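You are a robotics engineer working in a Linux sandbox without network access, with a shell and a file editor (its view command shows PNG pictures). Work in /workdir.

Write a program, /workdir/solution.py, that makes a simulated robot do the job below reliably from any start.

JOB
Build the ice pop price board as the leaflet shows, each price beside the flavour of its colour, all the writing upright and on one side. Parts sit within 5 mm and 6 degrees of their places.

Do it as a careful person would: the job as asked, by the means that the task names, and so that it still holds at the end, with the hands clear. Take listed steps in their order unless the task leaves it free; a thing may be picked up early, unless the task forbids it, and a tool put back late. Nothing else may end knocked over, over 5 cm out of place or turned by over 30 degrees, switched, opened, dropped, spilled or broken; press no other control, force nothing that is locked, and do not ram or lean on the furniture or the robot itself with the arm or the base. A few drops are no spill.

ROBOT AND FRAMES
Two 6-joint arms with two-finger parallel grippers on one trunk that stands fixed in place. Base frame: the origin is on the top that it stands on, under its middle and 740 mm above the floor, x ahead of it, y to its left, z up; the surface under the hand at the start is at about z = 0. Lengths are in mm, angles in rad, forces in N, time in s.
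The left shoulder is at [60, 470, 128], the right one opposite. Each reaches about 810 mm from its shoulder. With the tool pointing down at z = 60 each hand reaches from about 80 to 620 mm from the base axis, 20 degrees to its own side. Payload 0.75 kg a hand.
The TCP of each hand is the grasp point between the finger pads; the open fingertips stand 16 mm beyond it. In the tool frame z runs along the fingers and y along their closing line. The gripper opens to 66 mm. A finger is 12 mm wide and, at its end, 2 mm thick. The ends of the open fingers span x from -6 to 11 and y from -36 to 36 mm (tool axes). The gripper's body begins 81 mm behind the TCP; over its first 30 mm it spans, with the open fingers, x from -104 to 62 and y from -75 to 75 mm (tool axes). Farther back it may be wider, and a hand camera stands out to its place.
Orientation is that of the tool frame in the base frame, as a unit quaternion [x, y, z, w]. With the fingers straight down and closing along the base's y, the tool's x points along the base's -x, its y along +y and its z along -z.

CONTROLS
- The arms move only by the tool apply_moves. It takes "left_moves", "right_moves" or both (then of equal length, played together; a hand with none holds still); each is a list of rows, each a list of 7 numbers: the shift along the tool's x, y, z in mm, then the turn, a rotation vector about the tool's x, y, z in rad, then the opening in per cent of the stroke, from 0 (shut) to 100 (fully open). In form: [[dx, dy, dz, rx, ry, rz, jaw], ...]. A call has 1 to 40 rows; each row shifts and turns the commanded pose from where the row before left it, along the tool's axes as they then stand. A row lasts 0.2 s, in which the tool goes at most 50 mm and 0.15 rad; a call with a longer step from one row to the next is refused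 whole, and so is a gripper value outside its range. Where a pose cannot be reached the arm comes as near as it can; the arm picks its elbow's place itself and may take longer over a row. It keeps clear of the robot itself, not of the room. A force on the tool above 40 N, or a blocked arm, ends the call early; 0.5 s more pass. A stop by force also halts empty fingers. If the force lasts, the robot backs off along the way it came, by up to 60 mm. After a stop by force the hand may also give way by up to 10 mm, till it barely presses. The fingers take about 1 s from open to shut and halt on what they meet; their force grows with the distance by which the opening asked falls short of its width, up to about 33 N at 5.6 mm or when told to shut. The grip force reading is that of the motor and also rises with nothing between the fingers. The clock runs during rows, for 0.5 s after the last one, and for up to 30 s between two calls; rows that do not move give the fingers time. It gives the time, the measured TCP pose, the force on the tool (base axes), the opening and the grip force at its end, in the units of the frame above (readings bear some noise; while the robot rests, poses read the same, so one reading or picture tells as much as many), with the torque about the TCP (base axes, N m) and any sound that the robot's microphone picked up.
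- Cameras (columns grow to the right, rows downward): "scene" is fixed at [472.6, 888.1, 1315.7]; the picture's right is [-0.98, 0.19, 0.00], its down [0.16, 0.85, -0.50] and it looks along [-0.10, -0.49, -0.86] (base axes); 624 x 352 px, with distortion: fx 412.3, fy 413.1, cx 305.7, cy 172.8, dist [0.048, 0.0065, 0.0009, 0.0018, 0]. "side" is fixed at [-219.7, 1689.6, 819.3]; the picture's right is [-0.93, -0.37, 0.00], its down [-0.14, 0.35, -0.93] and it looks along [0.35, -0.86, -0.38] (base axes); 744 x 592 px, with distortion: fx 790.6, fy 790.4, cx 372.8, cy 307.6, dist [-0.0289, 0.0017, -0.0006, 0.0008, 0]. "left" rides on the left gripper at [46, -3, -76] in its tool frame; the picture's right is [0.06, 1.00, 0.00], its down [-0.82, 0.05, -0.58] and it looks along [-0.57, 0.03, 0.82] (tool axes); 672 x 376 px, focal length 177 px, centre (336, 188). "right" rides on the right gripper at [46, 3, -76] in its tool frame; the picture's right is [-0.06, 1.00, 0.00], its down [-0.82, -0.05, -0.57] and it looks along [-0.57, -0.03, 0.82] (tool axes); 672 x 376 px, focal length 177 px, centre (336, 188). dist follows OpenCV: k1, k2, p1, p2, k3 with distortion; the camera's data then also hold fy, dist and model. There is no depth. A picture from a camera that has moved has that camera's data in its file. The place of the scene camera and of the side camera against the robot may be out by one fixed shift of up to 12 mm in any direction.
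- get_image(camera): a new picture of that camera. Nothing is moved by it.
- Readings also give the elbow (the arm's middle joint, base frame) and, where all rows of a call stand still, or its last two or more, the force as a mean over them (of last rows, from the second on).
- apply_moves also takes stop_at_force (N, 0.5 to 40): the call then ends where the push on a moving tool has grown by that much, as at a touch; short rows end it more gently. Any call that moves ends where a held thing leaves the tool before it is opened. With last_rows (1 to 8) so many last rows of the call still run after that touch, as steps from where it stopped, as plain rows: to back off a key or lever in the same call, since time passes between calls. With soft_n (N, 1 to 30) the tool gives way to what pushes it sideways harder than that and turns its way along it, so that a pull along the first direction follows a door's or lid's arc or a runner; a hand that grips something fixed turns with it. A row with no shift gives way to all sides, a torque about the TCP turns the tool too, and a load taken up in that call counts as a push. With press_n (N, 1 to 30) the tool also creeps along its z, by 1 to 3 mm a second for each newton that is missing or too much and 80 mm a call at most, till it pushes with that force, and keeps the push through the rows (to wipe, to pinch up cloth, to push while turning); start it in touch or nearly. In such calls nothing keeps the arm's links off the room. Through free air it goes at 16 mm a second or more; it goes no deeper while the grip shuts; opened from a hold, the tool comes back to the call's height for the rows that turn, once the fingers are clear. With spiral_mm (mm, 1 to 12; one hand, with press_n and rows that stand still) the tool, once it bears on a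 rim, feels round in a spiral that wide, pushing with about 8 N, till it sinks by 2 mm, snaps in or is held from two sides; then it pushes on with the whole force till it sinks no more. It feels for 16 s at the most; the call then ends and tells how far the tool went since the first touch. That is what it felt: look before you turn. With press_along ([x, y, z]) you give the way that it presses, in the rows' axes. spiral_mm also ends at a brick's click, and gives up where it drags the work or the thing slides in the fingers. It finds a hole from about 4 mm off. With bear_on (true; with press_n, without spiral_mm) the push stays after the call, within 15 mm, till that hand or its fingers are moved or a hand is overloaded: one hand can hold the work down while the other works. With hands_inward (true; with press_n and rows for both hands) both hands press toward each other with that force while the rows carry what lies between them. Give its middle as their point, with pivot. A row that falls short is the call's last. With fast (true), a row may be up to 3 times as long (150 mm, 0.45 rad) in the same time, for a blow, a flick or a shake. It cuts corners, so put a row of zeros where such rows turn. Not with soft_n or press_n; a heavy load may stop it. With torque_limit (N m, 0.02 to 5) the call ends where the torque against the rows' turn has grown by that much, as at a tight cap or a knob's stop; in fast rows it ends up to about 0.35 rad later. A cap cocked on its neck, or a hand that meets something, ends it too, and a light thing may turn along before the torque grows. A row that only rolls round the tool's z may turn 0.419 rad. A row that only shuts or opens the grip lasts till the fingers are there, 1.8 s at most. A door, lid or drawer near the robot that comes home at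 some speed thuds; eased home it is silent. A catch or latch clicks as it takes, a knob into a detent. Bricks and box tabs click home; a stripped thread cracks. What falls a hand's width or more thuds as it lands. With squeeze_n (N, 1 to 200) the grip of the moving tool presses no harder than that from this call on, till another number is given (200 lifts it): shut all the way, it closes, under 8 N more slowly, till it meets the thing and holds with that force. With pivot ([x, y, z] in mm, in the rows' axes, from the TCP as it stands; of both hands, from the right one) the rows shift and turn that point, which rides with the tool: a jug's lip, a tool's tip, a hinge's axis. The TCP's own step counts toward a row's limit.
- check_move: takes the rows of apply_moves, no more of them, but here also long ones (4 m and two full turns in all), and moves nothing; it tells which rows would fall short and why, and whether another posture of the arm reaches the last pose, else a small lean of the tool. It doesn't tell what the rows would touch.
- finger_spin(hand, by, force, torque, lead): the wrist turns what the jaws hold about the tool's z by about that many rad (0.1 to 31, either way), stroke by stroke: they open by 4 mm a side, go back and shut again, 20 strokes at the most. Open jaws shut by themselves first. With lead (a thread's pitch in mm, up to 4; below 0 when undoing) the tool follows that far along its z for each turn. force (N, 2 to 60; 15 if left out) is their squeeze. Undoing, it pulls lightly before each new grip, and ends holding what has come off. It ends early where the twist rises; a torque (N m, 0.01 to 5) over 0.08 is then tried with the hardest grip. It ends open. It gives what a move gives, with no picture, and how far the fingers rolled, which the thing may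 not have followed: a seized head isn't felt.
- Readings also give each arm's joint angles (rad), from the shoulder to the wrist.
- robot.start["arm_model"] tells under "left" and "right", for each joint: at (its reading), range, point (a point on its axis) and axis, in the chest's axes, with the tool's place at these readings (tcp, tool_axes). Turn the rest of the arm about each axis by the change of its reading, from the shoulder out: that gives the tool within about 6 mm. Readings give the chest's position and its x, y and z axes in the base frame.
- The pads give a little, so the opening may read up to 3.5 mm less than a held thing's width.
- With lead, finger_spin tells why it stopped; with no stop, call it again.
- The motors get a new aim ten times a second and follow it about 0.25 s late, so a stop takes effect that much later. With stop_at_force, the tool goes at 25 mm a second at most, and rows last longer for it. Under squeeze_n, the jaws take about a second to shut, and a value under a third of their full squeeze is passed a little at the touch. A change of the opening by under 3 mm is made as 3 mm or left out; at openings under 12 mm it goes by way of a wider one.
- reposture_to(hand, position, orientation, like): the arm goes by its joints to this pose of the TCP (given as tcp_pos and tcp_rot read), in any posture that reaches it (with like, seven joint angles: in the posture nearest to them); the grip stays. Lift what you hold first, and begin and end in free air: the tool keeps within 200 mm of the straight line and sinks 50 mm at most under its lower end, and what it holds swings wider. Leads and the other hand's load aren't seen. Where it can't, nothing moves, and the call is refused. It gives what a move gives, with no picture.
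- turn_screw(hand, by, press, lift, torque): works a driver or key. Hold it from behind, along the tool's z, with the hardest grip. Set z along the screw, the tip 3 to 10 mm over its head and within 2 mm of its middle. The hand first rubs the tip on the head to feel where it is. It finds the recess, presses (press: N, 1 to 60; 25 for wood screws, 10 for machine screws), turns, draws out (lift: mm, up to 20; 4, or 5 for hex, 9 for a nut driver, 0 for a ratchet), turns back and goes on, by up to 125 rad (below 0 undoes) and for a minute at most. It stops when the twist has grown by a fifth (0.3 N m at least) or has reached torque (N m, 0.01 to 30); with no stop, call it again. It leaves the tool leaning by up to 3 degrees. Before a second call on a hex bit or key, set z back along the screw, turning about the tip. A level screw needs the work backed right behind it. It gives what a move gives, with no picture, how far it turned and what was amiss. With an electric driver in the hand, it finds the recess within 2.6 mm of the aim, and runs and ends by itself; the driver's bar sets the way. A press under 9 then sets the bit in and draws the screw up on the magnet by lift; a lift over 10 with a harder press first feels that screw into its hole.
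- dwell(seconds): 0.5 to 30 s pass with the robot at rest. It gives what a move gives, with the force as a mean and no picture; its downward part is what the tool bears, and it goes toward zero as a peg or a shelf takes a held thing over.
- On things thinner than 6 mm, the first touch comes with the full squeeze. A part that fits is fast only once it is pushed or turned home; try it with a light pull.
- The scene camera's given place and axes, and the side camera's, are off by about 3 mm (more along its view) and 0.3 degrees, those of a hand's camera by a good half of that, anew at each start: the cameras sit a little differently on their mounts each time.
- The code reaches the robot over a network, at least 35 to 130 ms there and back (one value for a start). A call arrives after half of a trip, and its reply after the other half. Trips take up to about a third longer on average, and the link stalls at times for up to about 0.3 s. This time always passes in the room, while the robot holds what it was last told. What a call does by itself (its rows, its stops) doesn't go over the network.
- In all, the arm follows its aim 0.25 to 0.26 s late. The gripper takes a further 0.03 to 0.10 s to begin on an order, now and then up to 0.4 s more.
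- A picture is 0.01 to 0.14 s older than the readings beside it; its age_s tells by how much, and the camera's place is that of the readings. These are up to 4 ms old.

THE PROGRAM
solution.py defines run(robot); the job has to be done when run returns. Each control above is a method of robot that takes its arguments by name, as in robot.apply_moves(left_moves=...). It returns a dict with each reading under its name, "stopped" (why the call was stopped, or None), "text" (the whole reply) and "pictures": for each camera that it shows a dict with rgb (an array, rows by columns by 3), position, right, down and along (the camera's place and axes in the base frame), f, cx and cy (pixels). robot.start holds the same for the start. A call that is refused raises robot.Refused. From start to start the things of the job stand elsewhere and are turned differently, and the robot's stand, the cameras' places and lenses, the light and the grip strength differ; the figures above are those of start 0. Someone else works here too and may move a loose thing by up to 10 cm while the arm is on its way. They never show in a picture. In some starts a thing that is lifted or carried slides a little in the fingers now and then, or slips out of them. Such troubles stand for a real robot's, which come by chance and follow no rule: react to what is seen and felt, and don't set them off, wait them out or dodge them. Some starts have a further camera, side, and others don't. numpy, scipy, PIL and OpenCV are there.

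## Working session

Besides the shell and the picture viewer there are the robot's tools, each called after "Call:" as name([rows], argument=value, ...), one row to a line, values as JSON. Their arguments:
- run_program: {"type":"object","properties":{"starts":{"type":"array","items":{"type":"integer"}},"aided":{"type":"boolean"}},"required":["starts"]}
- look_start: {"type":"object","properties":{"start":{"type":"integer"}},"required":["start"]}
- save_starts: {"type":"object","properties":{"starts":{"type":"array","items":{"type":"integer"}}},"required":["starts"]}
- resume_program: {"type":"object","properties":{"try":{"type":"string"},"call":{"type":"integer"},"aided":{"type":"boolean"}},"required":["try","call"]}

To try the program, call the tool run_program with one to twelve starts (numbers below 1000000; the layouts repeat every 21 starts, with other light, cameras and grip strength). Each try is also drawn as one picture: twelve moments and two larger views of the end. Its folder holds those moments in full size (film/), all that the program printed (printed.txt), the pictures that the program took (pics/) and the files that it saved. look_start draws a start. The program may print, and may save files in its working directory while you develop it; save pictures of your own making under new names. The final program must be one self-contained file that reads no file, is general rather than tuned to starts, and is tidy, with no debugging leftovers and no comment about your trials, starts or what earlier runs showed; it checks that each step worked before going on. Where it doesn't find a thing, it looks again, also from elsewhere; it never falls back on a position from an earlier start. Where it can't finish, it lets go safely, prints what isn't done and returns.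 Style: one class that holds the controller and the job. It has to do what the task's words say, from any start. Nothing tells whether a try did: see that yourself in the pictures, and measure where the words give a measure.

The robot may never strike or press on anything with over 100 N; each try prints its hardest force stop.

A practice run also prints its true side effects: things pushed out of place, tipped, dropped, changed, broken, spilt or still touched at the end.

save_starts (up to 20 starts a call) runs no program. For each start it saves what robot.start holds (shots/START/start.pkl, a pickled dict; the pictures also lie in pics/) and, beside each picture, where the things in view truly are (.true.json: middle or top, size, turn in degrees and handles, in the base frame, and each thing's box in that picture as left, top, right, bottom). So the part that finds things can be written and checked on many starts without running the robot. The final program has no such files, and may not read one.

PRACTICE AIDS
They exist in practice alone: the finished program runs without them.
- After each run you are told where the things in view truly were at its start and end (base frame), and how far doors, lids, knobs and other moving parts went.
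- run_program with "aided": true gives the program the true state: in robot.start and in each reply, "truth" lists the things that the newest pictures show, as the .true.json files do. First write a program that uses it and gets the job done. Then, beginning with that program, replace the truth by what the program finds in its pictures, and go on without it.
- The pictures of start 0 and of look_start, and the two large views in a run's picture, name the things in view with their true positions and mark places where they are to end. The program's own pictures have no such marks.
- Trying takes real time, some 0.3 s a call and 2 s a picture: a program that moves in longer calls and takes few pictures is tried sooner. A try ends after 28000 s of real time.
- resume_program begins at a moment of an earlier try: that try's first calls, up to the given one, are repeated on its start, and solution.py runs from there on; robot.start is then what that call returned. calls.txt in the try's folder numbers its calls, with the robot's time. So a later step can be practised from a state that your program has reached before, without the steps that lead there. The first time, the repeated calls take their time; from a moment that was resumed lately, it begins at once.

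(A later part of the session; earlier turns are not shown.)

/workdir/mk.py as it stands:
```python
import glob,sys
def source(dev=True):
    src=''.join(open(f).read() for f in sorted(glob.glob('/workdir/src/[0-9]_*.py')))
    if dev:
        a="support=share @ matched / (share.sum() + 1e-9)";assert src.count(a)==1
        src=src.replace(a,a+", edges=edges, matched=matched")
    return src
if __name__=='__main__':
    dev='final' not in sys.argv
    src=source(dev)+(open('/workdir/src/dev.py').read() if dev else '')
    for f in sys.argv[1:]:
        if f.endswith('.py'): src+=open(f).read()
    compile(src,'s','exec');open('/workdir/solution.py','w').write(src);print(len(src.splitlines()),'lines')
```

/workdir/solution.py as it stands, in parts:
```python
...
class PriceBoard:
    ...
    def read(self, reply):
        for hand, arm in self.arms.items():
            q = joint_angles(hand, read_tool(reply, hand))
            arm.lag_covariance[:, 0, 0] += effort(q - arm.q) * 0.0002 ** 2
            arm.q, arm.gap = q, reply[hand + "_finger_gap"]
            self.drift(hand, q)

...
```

```bash
cd /workdir && python mk.py final && wc solution.py && python -c "import ast;t=ast.parse(open('solution.py').read());print([type(n).__name__+':'+getattr(n,'name','') for n in t.body])" && sed -n 1,420p solution.py
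```

```text
2093 lines
  2093  13549 115074 solution.py
['Expr:', 'ImportFrom:', 'ImportFrom:', 'ImportFrom:', 'Import:', 'Import:', 'ImportFrom:', 'ImportFrom:', 'ImportFrom:', 'ImportFrom:', 'Assign:', 'Assign:', 'Assign:', 'FunctionDef:frame', 'FunctionDef:from_axes', 'FunctionDef:from_twist', 'FunctionDef:twist', 'FunctionDef:unit', 'FunctionDef:moved', 'FunctionDef:raised', 'FunctionDef:adjoint', 'FunctionDef:doubt_of', 'FunctionDef:table_axes', 'FunctionDef:upward', 'FunctionDef:span', 'FunctionDef:solid', 'Assign:', 'Assign:', 'FunctionDef:planes', 'FunctionDef:separation', 'FunctionDef:cast', 'Assign:', 'Assign:', 'Assign:', 'Assign:', 'Assign:', 'Assign:', 'Assign:', 'Assign:', 'Assign:', 'Assign:', 'Assign:', 'Assign:', 'Assign:', 'Assign:', 'Assign:', 'FunctionDef:hand_shape', 'FunctionDef:link_poses', 'FunctionDef:joint_angles', 'FunctionDef:base_error', 'FunctionDef:true_links', 'FunctionDef:spare', 'FunctionDef:effort', 'Assign:', 'Assign:', 'Assign:', 'Assign:', 'Assign:', 'Assign:', 'Assign:', 'Assign:', 'Assign:', 'Assign:', 'Assign:', 'Assign:', 'Assign:', 'Assign:', 'Assign:', 'Assign:', 'Assign:', 'Assign:', 'Assign:', 'Assign:', 'Assign:', 'Assign:', 'Assign:', 'Assign:', 'Assign:', 'Assign:', 'Assign:', 'Assign:', 'AugAssign:', 'Assign:', 'Assign:', 'AugAssign:', 'Assign:', 'FunctionDef:grasps', 'FunctionDef:priced', 'FunctionDef:takeovers', 'FunctionDef:cheapest', 'FunctionDef:from_above', 'FunctionDef:has_fallen', 'FunctionDef:hangs_by_tips', 'FunctionDef:marks', 'Assign:', 'Assign:', 'FunctionDef:colour_bits', 'FunctionDef:shows', 'FunctionDef:table_colour', 'FunctionDef:to_pixels', 'FunctionDef:to_rays', 'FunctionDef:in_picture', 'FunctionDef:sample', 'FunctionDef:across', 'FunctionDef:visible_edges', 'FunctionDef:edge_profiles', 'FunctionDef:search_edges',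 'FunctionDef:nearest_edges', 'FunctionDef:fit_edges', 'FunctionDef:votes', 'FunctionDef:occupancy', 'FunctionDef:depth_outside', 'FunctionDef:probes', 'FunctionDef:likely_poses', 'FunctionDef:face_picture', 'FunctionDef:smoothed', 'FunctionDef:likeness', 'FunctionDef:ink', 'Assign:', 'Assign:', 'Assign:', 'Assign:', 'Assign:', 'Assign:', 'FunctionDef:stand_pose', 'FunctionDef:read_tool', 'FunctionDef:read_camera', 'ClassDef:PriceBoard', 'FunctionDef:run']
"""Builds the ice pop price board: three posts, five rows of slat and price tile, the headboard.

Both arms are calibrated on the way against the things that their cameras see: one Kalman filter
holds the arms' errors and the places of all things, and is fed by the things' edges in each picture.
Lengths are in mm, angles in rad. Poses are 4 x 4 matrices; most functions also take stacks of them.
"""
from functools import cache, partial
from itertools import islice, permutations, product
from types import SimpleNamespace

import cv2
import numpy as np
from numpy.linalg import inv, norm
from scipy.linalg import block_diag
from scipy.ndimage import grey_dilation
from scipy.spatial.transform import Rotation

HANDS = ("left", "right")
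OTHER = {"left": "right", "right": "left"}
X, Y, Z = np.eye(3)


# ---------------------------------------------------------------- geometry

def frame(shift=(0, 0, 0), turn=(0, 0, 0)):
    """The pose with this shift and this rotation vector."""
    shift, turn = np.broadcast_arrays(np.asarray(shift, float), np.asarray(turn, float))
    pose = np.zeros(shift.shape[:-1] + (4, 4))
    rotation = Rotation.from_rotvec(turn.reshape(-1, 3).copy()).as_matrix()
    pose[..., :3, :3] = rotation.reshape(shift.shape[:-1] + (3, 3))
    pose[..., :3, 3] = shift
    pose[..., 3, 3] = 1
    return pose


def from_axes(x, y, z, origin):
    pose = frame(origin + 0 * z)
    pose[..., :3, :3] = np.stack(np.broadcast_arrays(x, y, z), -1)
    return pose


def from_twist(vector):
    return frame(vector[..., :3], vector[..., 3:])


def twist(pose):
    """Shift and rotation vector of a pose, as six numbers."""
    turn = Rotation.from_matrix(pose[..., :3, :3].reshape(-1, 3, 3)).as_rotvec()
    return np.concatenate([pose[..., :3, 3], turn.reshape(pose.shape[:-2] + (3,))], -1)


def unit(vector):
    return vector / (norm(vector, axis=-1, keepdims=True) + 1e-12)


def moved(pose, points):
    """The points (any shape) as carried by each of the poses."""
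    flat = np.reshape(points, (-1, 3)) @ np.swapaxes(pose[..., :3, :3], -1, -2) + pose[..., None, :3, 3]
    return flat.reshape(pose.shape[:-2] + np.shape(points))


def raised(pose, heights):
    return frame(np.multiply.outer(heights, Z)) @ pose


def adjoint(axes):
    """The matrix that takes a twist along these axes into the frame in which they are given."""
    carry = block_diag(axes[:3, :3], axes[:3, :3])
    carry[:3, 3:] = np.cross(axes[:3, 3], axes[:3, :3].T).T
    return carry


def doubt_of(shift, turn, axes=np.eye(4)):
    """The covariance of a twist that has these standard deviations along and about the given axes."""
    return adjoint(axes) @ np.diag(np.r_[shift * np.ones(3), turn * np.ones(3)] ** 2) @ adjoint(axes).T


def table_axes(pose):
    """The base frame's axes in the frame of a thing at this pose."""
    return frame(turn=-twist(pose)[3:])


def upward(tools):
    """For each pose of a tool, the way that is nearest to straight up and has no part along its closing line."""
    return unit(Z - tools[..., :3, 1] * tools[..., 2:3, 1])


def span(size):
    return (-size, size) if np.isscalar(size) else tuple(sorted(size))


def solid(x, y, z, top_x=None, top_y=None):
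    """Eight corners: a rectangle at the first height and one at the second. A number n means -n..n."""
    levels = ((x, y, z[0]), (x if top_x is None else top_x, y if top_y is None else top_y, z[1]))
    return np.array([(a, b, height) for xs, ys, height in levels for b in span(ys) for a in span(xs)], float)


FACES = np.array([(0, 2, 4, 6), (1, 3, 5, 7), (0, 1, 4, 5), (2, 3, 6, 7), (0, 1, 2, 3), (4, 5, 6, 7)])
EDGES = np.array([(a, a + bit) for a in range(8) for bit in (1, 2, 4) if not a & bit])


def planes(solids):
    """Outward normals and offsets of the solids' faces."""
    corners = solids[..., FACES, :]
    normals = unit(np.cross(corners[..., 3, :] - corners[..., 0, :], corners[..., 2, :] - corners[..., 1, :]))
    outward = corners.mean(-2) - solids.mean(-2, keepdims=True)
    normals *= np.sign((normals * outward).sum(-1, keepdims=True))
    return normals, (normals * corners[..., 0, :]).sum(-1)


def separation(moving, fixed, enough=36.0):
    """For each set of moving solids, a lower bound on its distance to the fixed ones."""
    def beyond(faces, corners):
        return ((faces[0] @ np.swapaxes(corners, -1, -2)).min(-1) - faces[1]).max(-1)

    low, high = moving.min(2)[:, :, None], moving.max(2)[:, :, None]
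    apart = np.maximum(low - fixed.max(1), fixed.min(1) - high).max(-1)
    sets, first, second = np.nonzero(apart < enough)
    result = np.full(len(moving), enough)
    if len(sets):
        near = moving[sets, first]
        gaps = np.maximum(beyond(planes(near), fixed[second]), beyond([p[second] for p in planes(fixed)], near))
        np.minimum.at(result, sets, np.maximum(gaps, apart[sets, first, second]))
    return result


def cast(solids, rays):
    """Where rays from the origin first hit: multiple of the ray, index of the solid (or -1), normal."""
    normals, offsets = planes(solids)
    slope = (rays @ normals.reshape(-1, 3).T).reshape(len(rays), -1, 6)
    reach = offsets / np.where(abs(slope) < 1e-9, 1e-9, slope)
    entries = np.where(slope < -1e-9, reach, -np.inf)
    entry = entries.max(-1)
    entry[(entry < 1e-3) | (entry >= np.where(slope < -1e-9, np.inf, reach).min(-1))] = 1e9
    rows, index = np.arange(len(rays)), entry.argmin(1)
    depth = entry[rows, index]
    hit = depth < 1e9
    return depth, np.where(hit, index, -1), normals[index, entries[rows, index].argmax(-1)] * hit[:, None]


# ---------------------------------------------------------------- the robot

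SHOULDER = {"left": np.array([60.0, 470, 128]), "right": np.array([60.0, -470, 128])}
JOINT_SIGNS = {"left": np.array([-1, 1, 1, -1, 1, -1]), "right": np.ones(6)}
ELBOW, FOREARM, WRIST_TO_TCP, STROKE = np.array([60.0, 0, 300]), 300.0, 199.7, 66.0
JOINT_LOW = np.array([-2.6, -1.4, 0.5, -1.9, 0.3, -2.95])
JOINT_HIGH = np.array([2.6, 1.17, 2.95, 1.9, 2.13, 2.95])
JOINT_LEVERS = np.array([500, 550, 400, 220, 260, 160])
FRICTION_LAG = np.array([4.5, 9, 6, 3, 3, 5]) / 1000
DOWN, HALF_TURN = frame(turn=np.pi * Y), frame(turn=np.pi * Z)

# The error of an arm: joint offsets, then twists of its base, its tool, its camera, and a part that
# changes as the arm moves.
OFFSETS, BASE, TOOL, MOUNT, SLOP = (slice(6 * i, 6 * i + 6) for i in range(5))
ARM_SIGMA = np.array([0.015, 0.006, 0.01, 0.05, 0.02, 0.05, 1, 1, 1.5, 0.008, 0.008, 0.001,
                      3, 2, 3, 0.004, 0.004, 0.02, 1, 1, 1, 0.003, 0.003, 0.003,
                      0.6, 0.6, 0.6, 0.002, 0.002, 0.002])

UPPER_ARM_SHAPE = np.array([solid(28, 42, (20, 325)), solid((0, 90), 42, (272, 330))])
FOREARM_SHAPE = np.array([solid(32, 38, (0, 200)), solid(28, 34, (200, 325))])
GRIPPER_SHAPE = np.array([solid((-20, 26), 75, (-104, -81)), solid(22, 32, (-142, -104)),
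                          solid((40, 62), 12, (-100, -73)), solid((-104, -58), 23, (-135, -88)),
                          solid((-62, 50), 12, (-140, -104)), solid(30, 32, (-225, -142))])
ROBOT_STAND = np.array([solid(42, 42, (0, 50)), solid(36, 36, (50, 105)),
                        solid((-23, 13), 18, (100, 600), (-178, -142)), solid((-190, -60), 50, (600, 780))]
                       + [block + SHOULDER[hand] * (1, 1, 0) for hand in HANDS
                          for block in (solid(85, 85, (0, 20)), solid(52, 52, (20, 146)))])
ROOM = np.array([solid(1500, 1500, (-200, 0)), solid((800, 1000), 1500, (0, 1500))])


def hand_shape(gap):
    fingers = []
    for side in (-1, 1):
        root = (side * gap / 2, side * (gap / 2 + 24))
        fingers += [solid((-25, 30), root, (-42, 16), (-5, 7), (side * gap / 2, side * (gap / 2 + 2))),
                    solid((-18, 24), root, (-81, -42), (-25, 30))]
    return np.concatenate([fingers, GRIPPER_SHAPE])


def link_poses(hand, q):
    """Poses of the upper arm, the forearm and the tool for these joint angles."""
    upper = frame(SHOULDER[hand], Z * q[..., 0:1]) @ frame(turn=Y * q[..., 1:2])
    fore = upper @ frame(ELBOW, Y * q[..., 2:3])
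    wrist = fore @ frame(FOREARM * Z, Z * q[..., 3:4]) @ frame(turn=Y * q[..., 4:5])
    return upper, fore, wrist @ frame(WRIST_TO_TCP * Z, Z * q[..., 5:6])


def joint_angles(hand, tool):
    """Joint angles for these tool poses; where out of reach, those of the stretched arm."""
    x, y, z = np.moveaxis(tool[..., :3, 3] - WRIST_TO_TCP * tool[..., :3, 2] - SHOULDER[hand], -1, 0)
    upper, kink = norm(ELBOW), np.arctan2(ELBOW[0], ELBOW[2])
    bend = np.arccos(np.clip((x * x + y * y + z * z - upper ** 2 - FOREARM ** 2) / (2 * upper * FOREARM), -1, 1))
    lean = np.arctan2(np.hypot(x, y), z) - np.arctan2(FOREARM * np.sin(bend), upper + FOREARM * np.cos(bend))
    waist = np.arctan2(y, x)
    rest = inv(frame(turn=np.multiply.outer(waist, Z)) @ frame(turn=np.multiply.outer(lean + bend, Y))) @ tool
    return np.stack([waist, lean - kink, bend + kink, np.arctan2(rest[..., 1, 2], rest[..., 0, 2]),
                     np.arccos(np.clip(rest[..., 2, 2], -1, 1)), np.arctan2(rest[..., 2, 1], -rest[..., 2, 0])], -1)


def base_error(hand, errors):
    plate = frame(SHOULDER[hand] * (1, 1, 0))
    return plate @ from_twist(errors[..., BASE]) @ inv(plate)


def true_links(hand, q, errors):
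    """As link_poses, for an arm with these errors."""
    upper, fore, tool = (base_error(hand, errors) @ link for link in link_poses(hand, q + errors[..., OFFSETS]))
    return upper, fore, tool @ from_twist(errors[..., TOOL] + errors[..., SLOP])


def spare(q):
    """How far the nearest joint is from its limit."""
    return np.minimum(q - JOINT_LOW, JOINT_HIGH - q).min(-1)


def effort(step):
    """About how far the hand and its load sweep in this step of the joints."""
    return norm(step * JOINT_LEVERS, axis=-1)


# ---------------------------------------------------------------- the things

# A part's frame has x along the board and z up; its writing faces -y. A post's origin is at its shoulder.
ROWS = ("green", "brown", "yellow", "pink", "white")
SOCKETS, BLOCK_SOCKETS = (-131.0, 45.0, 131.0), (-70.0, 0.0, 70.0)
FOOT_TOP, BLOCK_TOP, POST_TOP, PIN_TOP, TENON, ROW_HEIGHT = 40.0, 37.0, 162.0, 176.0, 30.0, 32.0

SHAPES = {
    "foot": np.array([solid(170, 60, (0, FOOT_TOP))]),
    "block": np.array([solid(100, 35, (0, BLOCK_TOP))]),
    "post": np.array([solid(13, (4.4 * side, 12 * side), (0, 157.5)) for side in (-1, 1)]
                     + [solid(13, (4.4 * side, 12 * side), (157.5, POST_TOP), None, (7.4 * side, 12 * side))
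                        for side in (-1, 1)]
                     + [solid(5, 8, (0, 157.5)), solid(7, 9, (-27, 0)), solid(5, 7, (-TENON, -27), 7, 9)]),
    "slat": np.array([solid(74, 9, (0, ROW_HEIGHT)), solid(82, 3.3, (0, ROW_HEIGHT))]),
    "tile": np.array([solid(29, 9, (0, ROW_HEIGHT)), solid(37, 3.3, (0, ROW_HEIGHT))]),
    "headboard": np.array([solid(150, 15, (0, 22)), solid(122, 4, (22, 56)), solid(122, 4, (56, 78), 70)]),
    "leaflet": np.array([solid(210, (-96, -94), (0, 265), None, (38, 40))]),
}
# What takes up room as well, but has no sharp edges to be measured.
ROUND_SHAPES = {"post": np.array([solid(4, 4, (157.5, PIN_TOP))]),
                "leaflet": np.array([solid(205, (-90, 96), (0, 200), 150, (10, 14))])}
BULK = {kind: np.concatenate([shape, ROUND_SHAPES.get(kind, shape[:0])]) for kind, shape in SHAPES.items()}
LINES = {kind: shape[:, EDGES].reshape(-1, 2, 3) for kind, shape in SHAPES.items()}
SOCKET_RIM = solid(7.6, 9.8, (FOOT_TOP, 0))[[(0, 1), (1, 3), (3, 2), (2, 0)], :]
LINES["foot"] = np.concatenate([LINES["foot"]] + [SOCKET_RIM + x * X for x in SOCKETS])
MODEL_DOUBT = doubt_of(0.12, 0.001)
# Half length, depth, lowest and highest level of the middle of the writing.
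WRITING_FIELD = {"slat": (24, 9, 7, 25), "tile": (21, 9, 7, 25), "headboard": (48, 4, 34, 66)}
TABLE_AREA = ((-80, -720), (790, 720))
STANDING_DOUBT = doubt_of((3, 3, 0.05), (0.001, 0.001, 0.05))
SOCKET_DOUBT = doubt_of(0.7, (0.015, 0.015, 0.03))
DROPPED_DOUBT = SOCKET_DOUBT + doubt_of((0.5, 0.5, 1.5), 0)
# How far above its place a part is first touched as it comes down, for those that the hand takes all the way.
ENTRY = {"post": TENON, "headboard": PIN_TOP - POST_TOP}
# Their way in, as heights above that touch. It ends high enough for a part that misses to bear on the rim lightly.
STRAIGHT_ENTRY = (25, 9, 5, -13)
# The way of a slat or tile into its grooves: the height of its leading end above the pins' tips, its shift toward that
# end, and the lift of its other end.
TILTED_ENTRY = ((25, -1.5, 10), (9, -1.5, 10), (5, -1.5, 10), (-19, -1.5, 10), (-19, 2.5, 10), (-20, 2.5, 0),
                (-30, 1, 0))
UPSIDE_DOWN, END_FOR_END = frame(ROW_HEIGHT * Z, np.pi * Y), frame(POST_TOP * Z, np.pi * Y)
QUARTER_TURN = frame(turn=np.pi / 2 * Z)

# The poses in which a thing may rest on the table, the one in which it stands there at first coming first.
RESTS = {kind: [np.eye(4)] for kind in SHAPES}
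RESTS["slat"] = RESTS["tile"] = [np.eye(4), frame(9 * Z, -np.pi / 2 * X)]
RESTS["headboard"] = [np.eye(4), frame(15 * Z, -np.pi / 2 * X), frame(18.9 * Z, -np.radians(101) * X)]
RESTS["post"] = [frame(12.5 * Z, np.pi / 2 * Y), frame(TENON * Z)]

# Families of grasps. Each has a frame with y along the closing line and z toward the hand, the x and z in that frame
# at which the fingers meet, the tool's tilts about the closing line in degrees, and the part's width.
ROUND_X = [frame(16 * Z, side * np.pi / 2 * X) for side in range(4)]
GRIPS = {kind: [(ROUND_X[side], shifts, ((6, 13), (10.5,))[side % 2], range(-60, 61, 10), (18, 32)[side % 2])
                for side in range(4)]
         for kind, shifts in (("slat", (0, -15, 15, -32, 32, -50, 50)), ("tile", (0, -11, 11, -19, 19)))}
GRIPS["post"] = [(frame(turn=side * np.pi / 2 * Z), (0, 8), (138, 110, 65, 25), range(0, 151, 15), (24, 26)[side % 2])
                 for side in range(4)]
GRIPS["headboard"] = [(np.eye(4), (0, -25, 25, -50, 50), (50, 60), range(-72, 73, 12), 8)]
GRIPS["headboard"] += [(frame(11 * Z, side * np.pi / 2 * X), (0, -25, 25), (23, 24), range(-40, 41, 10), 22)
                       for side in (-1, 1)]
# Less sure grasps, shallow or near an end, for a part that stands in a cramped place.
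CRAMPED_GRIPS = {kind: [(ROUND_X[side], (0, -end / 2, end / 2, -end, end), ((13, 20), (10.5, 16))[side % 2],
                         range(-80, 81, 8), (18, 32)[side % 2]) for side in range(4)]
                 for kind, end in (("slat", 68), ("tile", 26))}
CRAMPED_GRIPS["headboard"] = [(np.eye(4), (0, -30, 30, -55, 55), (68, 75), range(-72, 73, 12), 8)]
CRAMPED_GRIPS["headboard"] += [(side, (-50, 50, -75, 75), heights, range(-60, 61, 15), 22)
                               for side, _, heights, _, _ in GRIPS["headboard"][1:]]
GRASP = np.dtype([("tool", float, (4, 4)), ("taking", float, (4, 4)), ("lean", float), ("width", float),
                  ("opening", float), ("cost", float)])


@cache
def grasps(kind, cramped=False):
    """The ways to hold a part. In its frame: the tool's pose as it holds it, and as it takes it, which may be leaning
    so that the closing fingers tip the part."""
    options = list(grasps(kind)) if cramped else []
    for family, (side, shifts, heights, tilts, width) in enumerate((CRAMPED_GRIPS if cramped else GRIPS).get(kind, ())):
        leans = (0, -16, 16, -30, 30, -45, 45) if family == 0 and kind != "post" else (0,)
        for shift, height, tilt, lean, roll, wide in product(shifts, heights, tilts, leans, (0, np.pi), (True, False)):
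            turn = frame(turn=np.radians(tilt) * Y) @ DOWN @ frame(turn=roll * Z)
            opening = width + ((52 if wide else 24) if lean else (16 if wide else 9))
            cost = (tilt / 28) ** 2 + abs(shift) / 30 + heights.index(height) + abs(lean) / 4 + (not wide) / 10
            holding, taking = (side @ frame((shift, 0, height), np.radians(angle) * X) @ turn for angle in (0, lean))
            options.append((holding, taking, lean, width, min(STROKE, opening), cost + 4 * cramped))
    return np.array(options, GRASP).view(np.recarray)


def priced(options, costs):
    """Those of the grasps that have a finite cost, with that cost, the cheapest first."""
    options = options.copy()
    options.cost = costs
    return options[np.argsort(costs)[:np.isfinite(costs).sum()]]


def takeovers(kind):
    """The plain grasps in which a part can be taken anew and then stood up."""
    options = grasps(kind)
    return options[(options.lean == 0) & (options.opening > options.width + 10) & from_above(options)]


def cheapest(plans):
    return min(plans, key=lambda plan: plan[0])


def from_above(options):
    """Which of the grasps leave a part's underside free and hold it from its upper half."""
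    return (abs(options.tool[:, 2, 1]) < 0.5) & (options.tool[:, 2, 2] < 0.2)


def has_fallen(thing):
    """Whether a thing that is sought may lie in any way."""
    return thing.last_pose is not None and thing.kind in GRIPS


def hangs_by_tips(thing):
    """Whether a slat or tile is held so near its edge that it may tumble when it is let go."""
    return (bool(thing.holder) and thing.kind not in ENTRY
            and depth_outside(BULK[thing.kind], inv(thing.pose)[None, :3, 3])[0] > 8)


def marks(kind):
    """The corners of the box round a thing."""
    low, high = SHAPES[kind].min((0, 1)), SHAPES[kind].max((0, 1))
    return solid(*zip(low + 1, high - 1))


# ---------------------------------------------------------------- pictures

PROFILE_STEP = 0.5
# Ranges of hue (degrees), saturation and value, in a picture in which the table is grey of value 1.
COLOURS = {"green": ((80, 135), (0.3, 1), (0.12, 9)), "yellow": ((33.5, 65), (0.55, 1), (0.15, 9)),
           "pink": ((-75, 0), (0.42, 1), (0.15, 9)), "blue": ((205, 250), (0.48, 1), (0.1, 9)),
           "white": ((190, 265), (0.07, 0.36), (0.55, 9)), "brown": ((-40, 22), (0.16, 0.8), (0.1, 0.8)),
           "dark wood": ((-45, 28), (0.14, 0.8), (0.1, 0.85)), "light wood": ((15, 34), (0.34, 1), (0.08, 1.2)),
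           "table": ((-90, 270), (0, 0.07), (0.7, 1.3)), "black": ((-90, 270), (0, 0.4), (0, 0.36)),
           "deep shade": ((-90, 270), (0, 1), (0, 0.16))}


def colour_bits(rgb, table):
    """For each pixel, one bit for each of the colours that it may have."""
    hsv = cv2.cvtColor((cv2.GaussianBlur(rgb.astype(np.float32), (3, 3), 0.5) / table).astype(np.float32),
                       cv2.COLOR_RGB2HSV)
    hsv[..., 0] = (hsv[..., 0] + 90) % 360 - 90
    return sum((cv2.inRange(hsv, *np.array(ranges, float).T.copy()) & 1).astype(np.uint16) << bit
               for bit, ranges in enumerate(COLOURS.values()))


def shows(view, *colours):
    """For each pixel 1 if it has any of these colours, else 0."""
    return (view.colours & sum(1 << list(COLOURS).index(colour) for colour in set(colours)) > 0).astype(np.float32)


def table_colour(rgb, tint=None):
    """The colour of the table top: that of most of the upper picture, or that of the pixels of the known tint."""
    pixels = rgb[:140:2, ::2].reshape(-1, 3) + 1.0
    if tint is None:
        pixels = pixels[(pixels[:, 1] > 110) & (pixels[:, 2] < pixels[:, 0]) & (pixels[:, 2] > 0.55 * pixels[:, 0])]
        return np.median(pixels, 0)
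    alike = (abs(pixels / pixels[:, 1:2] - tint).max(1) < 0.05) & (pixels[:, 1] > 100)
    return tint * (np.percentile(pixels[alike, 1], 60) if alike.mean() > 0.04 else 190)


def to_pixels(view, points):
    return points[..., :2] / np.maximum(points[..., 2:], 1e-3) * view.focal + view.centre


def to_rays(view, pixels):
    return np.concatenate([(pixels - view.centre) / view.focal, np.ones(pixels.shape[:-1] + (1,))], -1)


def in_picture(view, points, border=4):
    pixels, size = to_pixels(view, points), np.array(view.image.shape[1::-1])
    return (points[..., 2] > 10) & (pixels > border).all(-1) & (pixels < size - 1 - border).all(-1)


def sample(image, pixels, how=cv2.INTER_LINEAR):
    return cv2.remap(image, pixels.astype(np.float32), None, how, borderMode=cv2.BORDER_REPLICATE)


def across(solids, rays):
    """Which of the solids (in a camera's frame) may lie on any of the rays."""
    low, high = rays[:, :2].min(0), rays[:, :2].max(0)
    flat, depth = solids[..., :2], solids[..., 2:]
    return ~((flat < low * depth).all(1) | (flat > high * depth).all(1) | (depth < 0).all(1)).any(1)


def visible_edges(view, relative, kind, others):
    """Points on the thing's edges that the camera should see, with their normals in the picture."""
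    lines = moved(relative, LINES[kind])
    counts = norm(lines[:, 1] - lines[:, 0], axis=1) * view.focal / np.maximum(norm(lines, axis=2).min(1), 40) / 3
    counts = np.clip(counts, 1, 50).astype(int)
    line = np.repeat(np.arange(len(lines)), counts)
    share = np.concatenate([(np.arange(count) + 0.5) / count for count in counts])
    points = lines[line, 0] + share[:, None] * (lines[line, 1] - lines[line, 0])
    keep = in_picture(view, points)
    if keep.sum() < 10:
        return None
    line, points = line[keep], points[keep]
    pixels = to_pixels(view, points)
```

```bash
cd /workdir && sed -n 420,880p solution.py
```

```text
    pixels = to_pixels(view, points)
    normals = unit(to_pixels(view, points + 0.1 * unit(lines[line, 1] - lines[line, 0])) - pixels)[:, ::-1] * (1, -1)

    # An edge counts where it parts two surfaces, each of which fills the next pixels.
    rays = to_rays(view, pixels + np.array([-2, -0.03, 0.03, 2])[:, None, None] * normals).reshape(-1, 3)
    own = moved(relative, BULK[kind])
    depth, index, facing = cast(np.concatenate([own, others[across(others, rays)]]), rays)
    depth, index, facing = depth.reshape(4, -1), index.reshape(4, -1), facing.reshape(4, -1, 3)
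    mine = (index >= 0) & (index < len(own))

    def same(a, b):
        flush = ((facing[a] * facing[b]).sum(1) > 0.98) & (abs(depth[a] - depth[b]) < 0.2 * points[:, 2])
        return np.where(mine[a] | mine[b], mine[a] & mine[b] & flush, True)

    drawn = line >= len(SHAPES[kind]) * len(EDGES)
    keep = ((abs(depth[1:3].min(0) - points[:, 2]) < 0.7) & (~same(1, 2) | drawn) & same(0, 1) & same(2, 3)
            & (mine[1] | mine[2]) & (mine | (depth > points[:, 2] - 1)).all(0)
            & ~(mine & (index >= len(SHAPES[kind]))).any(0))
    if keep.sum() < 10:
        return None
    normals = (normals * np.where(mine[1], 1, -1)[:, None])[keep]
    points, line = points[keep], line[keep]
    slope = np.hstack([normals, -(normals * points[:, :2]).sum(1, keepdims=True) / points[:, 2:]])
    slope = slope * view.focal / points[:, 2:] @ relative[:3, :3]
    return SimpleNamespace(
        pixels=pixels[keep], normals=normals, outline=(mine[1] != mine[2])[keep], drawn=drawn[keep],
        on_top=((facing[1:3] @ view.camera[2, :3] > 0.7) & mine[1:3]).any(0)[keep],
        share=1 / np.sqrt(np.maximum(np.bincount(line)[line], 6) / 6),
        jacobian=np.hstack([slope, np.cross(moved(inv(relative), points), slope)]))


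def edge_profiles(view, edges, colour, reach):
    """Along each normal: offsets, the steepness of the picture, and how well it suits an edge of this colour."""
    offsets = np.arange(-reach - 2, reach + 2.01, PROFILE_STEP)
    spots = edges.pixels[:, None] + offsets[:, None] * edges.normals[:, None]
    sideways = edges.normals[:, None, ::-1] * (1, -1)
    values = sum(sample(view.image, spots + side * sideways, cv2.INTER_CUBIC) for side in (-1, 0, 1)) / 3
    light = values[:, 2:-6] + values[:, 6:-2] + 0.02
    steepness = norm(values[:, 5:-3] - values[:, 3:-5], axis=2)
    contrast = norm((values[:, 5:-3] - values[:, 3:-5]) / light, axis=2)
    own = sample(shows(view, colour, "deep shade" if colour in ("dark wood", "brown") else colour), spots)
    inner, outer = own[:, :-8], own[:, 8:]
    one_sided = edges.drawn | (edges.on_top & (colour == "white"))
    suits = np.where(edges.outline[:, None], (0.15 + 0.85 * inner) * (1 - 0.6 * outer),
                     np.where(one_sided[:, None], np.maximum(inner, outer), 0.4 * inner * outer))
    return offsets[4:-4], steepness, np.clip((contrast - 0.015) / 0.08, 0, 1) * suits


def search_edges(edges, offsets, merit, prior, random):
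    """The twist within the prior that puts most edges on good places."""
    some = random.permutation(len(merit))[:150]
    jacobian, merit, share = edges.jacobian[some], merit[some], edges.share[some]
    mean, spread, stiffness = np.zeros(6), prior, inv(prior)
    for _ in range(8):
        size = np.sqrt(((jacobian @ spread) * jacobian).sum(1).mean())
        width = int(max(1.5, 0.6 * size) / PROFILE_STEP)
        smooth = grey_dilation(merit, structure=-np.linspace(-1, 1, 2 * width + 1)[None] ** 2)
        guesses = mean + random.normal(size=(1200, 6)) @ np.linalg.cholesky(spread).T
        index = np.rint((guesses @ jacobian.T - offsets[0]) / PROFILE_STEP).clip(0, len(offsets) - 1).astype(int)
        score = (60 * smooth[np.arange(len(some)), index] @ share / share.sum()
                 - ((guesses @ stiffness) * guesses).sum(1) / 2)
        best = guesses[np.argsort(-score)[:30]]
        mean, spread = best[:10].mean(0), np.cov(best.T) + 1e-4 * prior
        if size < 0.7:
            break
    return mean


def nearest_edges(offsets, steepness, merit, expected):
    """The offset of the best steep place near each expected one, and its merit."""
    left, middle, right = steepness[:, :-2], steepness[:, 1:-1], steepness[:, 2:]
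    worth = ((middle >= left) & (middle > right)) * merit[:, 1:-1]
    pick = np.arange(len(merit)), (worth * np.exp(-((offsets[1:-1] - expected[:, None]) / 1.3) ** 2)).argmax(1)
    fine = (left[pick] - right[pick]) / np.minimum(left[pick] - 2 * middle[pick] + right[pick], -1e-9) / 2
    return offsets[1:-1][pick[1]] + PROFILE_STEP * fine.clip(-1, 1), worth[pick]


def fit_edges(view, relative, thing, prior, others, random):
    """Fits the thing to the picture: the twist from its expected pose, the information gained, the share of
    its outline that was found. None if too little of it can be seen."""
    change, stiffness = np.zeros(6), inv(prior)
    for attempt in range(4):
        edges = visible_edges(view, relative @ from_twist(change), thing.kind, others)
        if edges is None:
            return None
        jacobian, step = edges.jacobian, np.zeros(6)
        size = 0 if attempt else np.sqrt(np.percentile(((jacobian @ prior) * jacobian).sum(1), 90))
        offsets, steepness, merit = edge_profiles(view, edges, thing.colour, int(np.clip(3 * size, 4, 60)))
        if size > 0.7:
            step = search_edges(edges, offsets, merit, prior, random)
        for width in (1.5, 1.0, 0.7, 0.6):
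            found, worth = nearest_edges(offsets, steepness, merit, jacobian @ step)
            weight = edges.share * worth / (1 + ((found - jacobian @ step) / width) ** 2) ** 2 / 0.4 ** 2
            information = jacobian.T @ (jacobian * weight[:, None])
            step = np.linalg.solve(information + stiffness, jacobian.T @ (weight * found) - stiffness @ change)
        change = twist(from_twist(change) @ from_twist(step))
        if abs(jacobian @ step).max() < 1.5:
            break
    matched = (abs(found - jacobian @ step) < 1) & (worth > 0.2)
    # The sides of a white thing take the table's tint, so that only its top is sure to show.
    counted = edges.on_top | (edges.outline & matched) if thing.colour == "white" else edges.outline
    share = edges.share * counted
    return SimpleNamespace(change=change, information=information, size=share.sum(),
                           tally=edges.share @ (matched - 0.5), support=share @ matched / (share.sum() + 1e-9))


def votes(view, colour, known, bare):
    """For each pixel: what speaks for and against a thing of this colour on its ray, and what speaks against one above
    the foot's top. Where the known solids show, nothing does; but the bare ones have another colour. All are given in
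    the camera's frame."""
    def uncovered(solids):
        free = np.ones(view.image.shape[:2], np.uint8)
        for corners in solids[(solids[..., 2] > 12).any(1)]:
            points = np.linspace(corners[EDGES[:, 0]], corners[EDGES[:, 1]], 40)
            pixels = np.rint(to_pixels(view, points[points[..., 2] > 12])).astype(np.int32)
            cv2.fillConvexPoly(free, cv2.convexHull(pixels), 0)
        return cv2.erode(free, None)

    own, table = shows(view, colour), shows(view, "table")
    free, level = uncovered(known), uncovered(bare)
    other = (1 - shows(view, colour, "table", "black")) * free
    return np.dstack([100 * own * free, 200 * table + 40 * other * level, 150 * other * (1 - level)]).astype(np.uint8)


def occupancy(views, points):
    """For each point, from 0 to 1, how well the views' votes agree that it lies in the sought thing."""
    values = []
    for some in np.array_split(points.reshape(-1, 3).astype(np.float32), points.size // 90000 + 1):
        tally = np.zeros(some.shape, np.float32)
        for view in views:
            seen = moved(inv(view.camera).astype(np.float32), some)
            pixels = np.where(seen[:, 2:] > 10, to_pixels(view, seen), -9).clip(-9, 9999).astype(np.float32)
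            tally += cv2.remap(view.votes, pixels[None], None, cv2.INTER_LINEAR)[0]
        own, against, above = tally.T
        values.append(own / (own + against + above * (some[:, 2] > FOOT_TOP) + 30))
    return np.concatenate(values).reshape(points.shape[:-1])


def depth_outside(solids, points):
    """For each point about its distance from the solids, below 0 inside them."""
    normals, offsets = planes(solids)
    return ((points @ normals.reshape(-1, 3).T).reshape(len(points), -1, 6) - offsets).max(-1).min(-1)


def probes(thing, rest):
    """Points that should show the thing's colour and points round it that should not, for this resting pose."""
    shape = moved(rest, SHAPES[thing.kind])
    if thing.kind == "leaflet":
        corners, middle = shape[0, (0, 1, 5, 4, 0), :], shape[0].mean(0)
        rim = np.linspace(corners[:-1], corners[1:], 12, endpoint=False).reshape(-1, 3) - middle
        return middle + 0.95 * rim, np.maximum(middle + 1.08 * rim, (-999, -999, 0))
    low, high = shape.min((0, 1)), shape.max((0, 1))
    points = np.random.default_rng(0).uniform(low - (20, 20, 0), high + 20, (20000, 3))
    if thing.colour == "white":
        points[:, 2] = high[2] - 1.6
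    depth = depth_outside(shape, points)
    return points[(depth < -1.5) & (depth > -8)][:50], points[(depth > 6) & (depth < 16)][:70]


def likely_poses(views, thing, rest, area, taken, random, loose=False):
    """Poses at which the colours suit the thing, each with its merit. It is sought in this resting pose, shifted over
    the area (two corners) and turned about the vertical, but not in the taken solids (the table first). If loose, it is
    also raised and tilted, within reach of something to lean on."""
    inside, around = probes(thing, rest)
    middle = inside.mean(0)
    points = (np.vstack([inside, around]) - middle).astype(np.float32)

    def merit(poses):
        values = occupancy(views, moved(poses.astype(np.float32), points))
        return values[:, :len(inside)].mean(1) - 0.8 * values[:, len(inside):].mean(1)

    (near, right), (far, left) = area
    spots = np.mgrid[near:far:6, right:left:6, 0:200 if loose else 1:8].reshape(3, -1).T + middle[2] * Z
    spots = random.permutation(spots[occupancy(views, spots) > 0.45])[:5000]
    if len(spots):
        room = depth_outside(taken[1:], spots)
        farthest = norm(inside - middle, axis=1).max() + 15 if loose else np.inf
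        spots = spots[(room > 6) & (room < farthest)][:500 if loose else 250]
    if not len(spots):
        return []
    turns = np.arange(0, 2 * np.pi, 0.16)
    poses = frame(np.repeat(spots, len(turns), 0), np.outer(np.tile(turns, len(spots)), Z))
    poses = poses @ frame(turn=random.normal(size=(len(poses), 3)) * (0.2, 0.35, 0) * loose)
    scores, found = merit(poses), []
    while len(found) < 6 and scores.max() > 0.15:
        pose = poses[scores.argmax()]
        scores[norm(poses[:, :3, 3] - pose[:3, 3], axis=1) < 30] = 0
        for size in (1, 1, 0.6, 0.3, 0.15) * (1 + loose):
            steps = random.normal(size=(200, 6)) * size * (10, 10, 6 * loose, 0.15 * loose, 0.1 * loose, 0.1)
            merits = merit(pose @ from_twist(steps))
            pose = pose @ from_twist(steps[np.argsort(-merits)[:10]].mean(0))
        free = depth_outside(taken, moved(pose, inside - middle)) > -2
        found.append((merits.max() * (free.mean() > 0.8), pose @ frame(-middle) @ rest))
    return [entry for entry in found if entry[0] > 0.3]


def face_picture(view, relative, kind, side, others):
    """The middle of the face at this side (-1 or 1 along y), unwarped and with NaN where it is hidden, and its
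    sharpness: the pixels that it spans per mm, less for what is hidden."""
    length, depth, low, high = WRITING_FIELD[kind]
    x, z = np.meshgrid(np.linspace(-length, length, 40), np.linspace(high, low, 16))
    points = moved(relative, np.stack([-side * x, side * depth + 0 * x, z], -1))
    some = points[::5]
    hidden = cast(np.concatenate([others, moved(relative, BULK[kind])]), some.reshape(-1, 3))[0] < 0.99
    hidden = grey_dilation((hidden.reshape(some.shape[:2]) | ~in_picture(view, some)).any(0), 7)
    if hidden.mean() > 0.65:
        return None, 0
    pixels = to_pixels(view, points)
    slopes = np.stack([(pixels[8, -1] - pixels[8, 0]) / (2 * length), (pixels[0, 20] - pixels[-1, 20]) / (high - low)])
    face = np.where(hidden[:, None], np.nan, sample(view.image, pixels) ** 0.45)
    return face, np.linalg.svd(slopes)[1][-1] * np.sqrt(1 - hidden.mean())


def smoothed(picture, across, down):
    """The picture blurred, with NaN where it was."""
    seen = np.isfinite(picture).astype(float)
    total, weight = (cv2.GaussianBlur(layer, None, across, sigmaY=down) for layer in (np.nan_to_num(picture), seen))
    return total / (weight + 1e-9) + 0 * picture


def likeness(face, model):
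    """How well the writing in a face agrees with that in another, from -1 to 1."""
    first, second = (np.nan_to_num(smoothed(grey, 0.8, 0.8) - smoothed(grey, 4, 4))
                     for grey in (norm(face, axis=2), norm(model, axis=2)))
    return max((np.roll(first, shift, (0, 1)) * second).sum() for shift in product((-1, 0, 1), range(-2, 3))) / (
        norm(first) * norm(second) + 1e-9)


def ink(face):
    """How strongly upright strokes show in the face: below 0.03 in a blank one."""
    strokes = smoothed(face, 0.8, 2.5)
    return np.nanmean(norm(strokes[:, 2:] - strokes[:, :-2], axis=2)) / (np.nanmean(norm(face, axis=2)) + 0.1)


# ---------------------------------------------------------------- the job

HOME = (240, 390, 320, -30, 0)
# Poses of the left hand (the right one's are mirrored): x, y, z, then heading and lean in degrees.
SURVEY = ((300, 200, 300, 0, 0), (200, 200, 290, 0, 8), (340, 170, 310, 0, -24), (360, 260, 330, -10, -44),
          (300, 170, 300, -80, -20), (280, 190, 300, -90, 0), (280, 340, 310, -90, 0), (330, 420, 320, 0, -15),
          (270, 400, 290, 0, 8), (330, 400, 310, 60, -20), (190, 270, 290, -125, 0))
UNSURVEYED = np.array([solid((150, 800), 700, (0, 215)), solid((480, 800), 700, (0, 270))])

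# What is kept clear of later, for the sake of low things that may have been moved or are no part of the job.
CLUTTER = np.array([solid((-80, 800), 750, (0, 40)), solid((630, 800), 750, (0, 80))])
APPROACH, LIFT, HANDOVER_WAY = 60.0, 100.0, 70.0
NO_PLAN = np.inf, None, None, None


def stand_pose(hand, x, y, z, heading, lean):
    side = 1 if hand == "left" else -1
    return frame((x, side * y, z), side * np.radians(heading) * Z) @ DOWN @ frame(turn=np.radians(lean) * Y)


def read_tool(reply, hand):
    tool = link_poses(hand, np.delete(reply[hand + "_joint angles"], 2) * JOINT_SIGNS[hand])[2]
    tool[:3, 3] = reply[hand + "_tcp_pos"]
    return tool


def read_camera(picture):
    return from_twist(twist(from_axes(picture["right"], picture["down"], picture["along"], picture["position"])))


class PriceBoard:
    """Holds the robot and what is known about the table, and builds the board."""

    def __init__(self, robot):
        self.robot = robot
        self.random = np.random.default_rng(0)
        self.things, self.survey = [], []
        self.attempt, self.failures = None, []
        self.clutter = UNSURVEYED
        self.covariance = np.diag(np.tile(ARM_SIGMA, 2) ** 2)
        self.arms = {}
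        for index, hand in enumerate(HANDS):
            picture = robot.start["pictures"][hand]
            tool = read_tool(robot.start, hand)
            self.arms[hand] = SimpleNamespace(
                q=joint_angles(hand, tool), aim=None, gap=STROKE, opening=STROKE, load=None, grasp=None, tint=None,
                slop_at=np.zeros(6), mount=inv(tool) @ read_camera(picture),
                lag=np.stack([np.zeros(6), FRICTION_LAG], 1),
                lag_covariance=np.tile(np.diag([0.006, 0.002]) ** 2, (6, 1, 1)), errors=np.zeros(len(ARM_SIGMA)),
                slots=np.arange(len(ARM_SIGMA)) + index * len(ARM_SIGMA))
        self.foot = self.add_thing("foot", "foot", "dark wood")
        self.block = self.add_thing("post block", "block", "dark wood")
        self.leaflet = self.add_thing("leaflet", "leaflet", "white")
        self.posts = [self.add_thing(f"post {number}", "post", "light wood") for number in (1, 2, 3)]
        for post, x in zip(self.posts, BLOCK_SOCKETS):
            post.base, post.seat = self.block, frame((x, 0, BLOCK_TOP))
        self.slats = [self.add_thing(f"{colour} slat", "slat", colour) for colour in ROWS]
        self.tiles = [self.add_thing(f"{colour} tile", "tile", colour) for colour in ROWS]
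        self.pieces = [piece for row in zip(self.slats, self.tiles) for piece in row]
        self.headboard = self.add_thing("headboard", "headboard", "blue")

    # ------------------------------------------------------------ where things are

    def tool(self, hand):
        return true_links(hand, self.arms[hand].q, self.arms[hand].errors)[2]

    def pose(self, thing):
        """The thing's pose on the table; that of a held thing is kept in the frame of the tool."""
        return self.tool(thing.holder) @ thing.pose if thing.holder else thing.pose

    def joints(self, hand, tool):
        """Joint readings at which the tool truly has these poses."""
        errors = self.arms[hand].errors
        ideal = inv(base_error(hand, errors)) @ tool @ inv(from_twist(errors[TOOL] + errors[SLOP]))
        return joint_angles(hand, ideal) - errors[OFFSETS]

    def body(self, hand, q, gap=None):
        """The arm's solids at these joint angles: upper arm first, then forearm, then hand."""
        shapes = UPPER_ARM_SHAPE, FOREARM_SHAPE, hand_shape(self.arms[hand].gap if gap is None else gap)
        links = true_links(hand, q, self.arms[hand].errors)
        return np.concatenate([moved(link, shape) for link, shape in zip(links, shapes)], -3)

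    def solids(self, without=()):
        """The solids of all things that are known to stand on the table."""
        shapes = [moved(thing.pose, BULK[thing.kind]) for thing in self.things
                  if thing.pose is not None and not thing.holder and not any(thing is other for other in without)]
        return np.concatenate([ROOM[:0]] + shapes)

    def obstacles(self, without=()):
        return np.concatenate([ROOM, ROBOT_STAND, self.solids(without)])

    def unknown(self):
        """Room that may be taken by things whose place isn't known: each may have fallen and lie nearby, or have
        stayed on its feet."""
        rooms = list(self.clutter)
        for thing in self.things:
            if thing.pose is None and thing.guess is not None:
                rooms += list(moved(thing.guess, BULK[thing.kind]))
            if thing.pose is None and thing.last_pose is not None:
                corners = moved(thing.last_pose, marks(thing.kind))
                low, high = corners.min(0), corners.max(0)
                for margin, top in ((100, 90), (100 if thing.base else 50, FOOT_TOP + PIN_TOP)):
                    rooms.append(solid(*zip(low[:2] - margin, high[:2] + margin), (0, min(top, high[2] + 15))))
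        return np.array(rooms)

    def loaded_body(self, hand, q):
        load, body = self.arms[hand].load, self.body(hand, q)
        if load is None:
            return body
        tool = true_links(hand, q, self.arms[hand].errors)[2]
        return np.concatenate([body, moved(tool @ load.pose, BULK[load.kind])], -3)

    def room(self, hand, q, *obstacles, gap=None):
        """Clearances of the arm (with its load, if no gap is given) at each row of joint angles: first from the robot
        itself, less what the robot keeps by itself, then from each set of obstacles."""
        body = self.loaded_body(hand, q) if gap is None else self.body(hand, q, gap)
        upper = inv(true_links(hand, q, self.arms[hand].errors)[0])[:, None]
        folded = body[:, 4:] @ np.swapaxes(upper[..., :3, :3], -1, -2) + upper[..., None, :3, 3]
        own = np.minimum(separation(body[:, 1:], ROBOT_STAND, 50.0) - 15, separation(folded, UPPER_ARM_SHAPE))
        return np.array([own] + [separation(body[:, 1:], solids) for solids in obstacles])

    def free_hands(self):
        return [hand for hand in HANDS if self.arms[hand].load is None]

    def other_arm(self, hand):
        return self.loaded_body(OTHER[hand], self.arms[OTHER[hand]].q)

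    # ------------------------------------------------------------ moving

    def read(self, reply):
        for hand, arm in self.arms.items():
            q = joint_angles(hand, read_tool(reply, hand))
            arm.lag_covariance[:, 0, 0] += effort(q - arm.q) * 0.0002 ** 2
            arm.q, arm.gap = q, reply[hand + "_finger_gap"]
            self.drift(hand, q)

    def synchronise(self, hand):
        """Makes the commanded pose, from which all rows count, equal to the measured one."""
        arm = self.arms[hand]
        tool = link_poses(hand, arm.q)[2]
        try:
            self.read(self.robot.reposture_to(
                hand=hand, position=tool[:3, 3].tolist(),
                orientation=Rotation.from_matrix(tool[:3, :3]).as_quat().tolist(),
                like=np.insert(arm.q * JOINT_SIGNS[hand], 2, 0).tolist()))
        except self.robot.Refused:
            pass
        arm.aim = arm.q.copy()

    def play(self, hand, aims):
        """Commands these joint angles in turn, and tells whether the robot let the arm follow them all. Raises
        RuntimeError if the arm is stopped or loses its load."""
        arm = self.arms[hand]
        for first in range(0, len(aims), 40):
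            batch = aims[first:first + 40]
            poses = link_poses(hand, np.vstack([arm.aim, batch]))[2]
            rows = [step + [min(100.0, 100 * arm.opening / STROKE)]
                    for step in twist(inv(poses[:-1]) @ poses[1:]).tolist()]
            reply = self.robot.apply_moves(**{hand + "_moves": rows})
            self.read(reply)
            stopped, short = reply["stopped"] or "", "out of reach" in reply["text"]
            arm.aim = arm.q.copy() if stopped else batch[-1]
            if (stopped or short) and "measured one" not in stopped:
                self.synchronise(hand)
            self.check_loads(stopped)
            if stopped:
                raise RuntimeError(stopped)
            if short:
                return False
        return True

    def follow(self, hand, path, slack=0.002, free=True):
        """Runs along a path of joint angles. A joint lags its aim by its sag plus, against the way that it goes,
        its friction: both are made up for, and learnt anew from each move through free air."""
        arm = self.arms[hand]
        mark, side, aims = arm.q, np.zeros(6), [arm.aim]
        for q in path:
            moving = abs(q - mark) > slack
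            side = np.where(moving, np.sign(q - mark), side)
            mark = np.where(moving, q, mark)
            aim = q + arm.lag[:, 0] + side * arm.lag[:, 1]
            poses = link_poses(hand, np.array([aims[-1], aim]))[2]
            step = twist(inv(poses[0]) @ poses[1])
            count = int(max(norm(step[:3]) / 47, norm(step[3:]) / 0.14)) + 1
            aims += list(np.linspace(aims[-1], aim, count + 1)[1:])
        if not self.play(hand, np.array(aims[1:] + aims[-1:])):
            return False
        for joint in np.nonzero(side * free)[0]:
            covariance, weights = arm.lag_covariance[joint], np.array([1, side[joint]])
            covariance[0, 0] += 0.001 ** 2
            gain = covariance @ weights / (weights @ covariance @ weights + 0.002 ** 2)
            arm.lag[joint] += gain * np.clip(arm.aim[joint] - arm.q[joint] - weights @ arm.lag[joint], -0.02, 0.02)
            covariance -= np.outer(gain, weights @ covariance)
        return True

    def miss(self, hand, tool):
        """About how far the fingers are from where they would be at this pose of the tool."""
        way = twist(inv(tool) @ self.tool(hand))
        return max(norm(way[:3]), 90 * norm(way[3:]))

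    def settle(self, hand, tool, tolerance, tries, free=True):
        """Corrects the pose until the tool is this near to the given one, and tells how far off it stays."""
        for _ in range(tries):
            if self.miss(hand, tool) > tolerance:
                self.follow(hand, [self.joints(hand, tool)], slack=0.001, free=free)
        return self.miss(hand, tool)

    def glide(self, hand, tools, step=14.0, free=True):
        """Moves the tool along a straight line to this pose, or through these poses with a halt at each."""
        poses = [self.tool(hand)]
        for tool in np.reshape(tools, (-1, 4, 4)):
            way = twist(inv(poses[-1]) @ tool)
            count = int(max(norm(way[:3]), 250 * norm(way[3:])) / step) + 1
            poses += list(poses[-1] @ from_twist(np.outer(np.arange(1, count + 1) / count, way))) + [tool]
        return self.follow(hand, self.joints(hand, np.array(poses[1:-1])), free=free)

    def set_opening(self, hand, opening):
        arm = self.arms[hand]
        if arm.opening != opening:
            arm.opening = opening
            self.play(hand, np.array([arm.aim] * 2))

    def route(self, hand, goal):
        """Corners of a path through free room to these joint angles, or None."""
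        start = self.arms[hand].q
        ends = np.array([start, goal])
        unknown = self.unknown()
```

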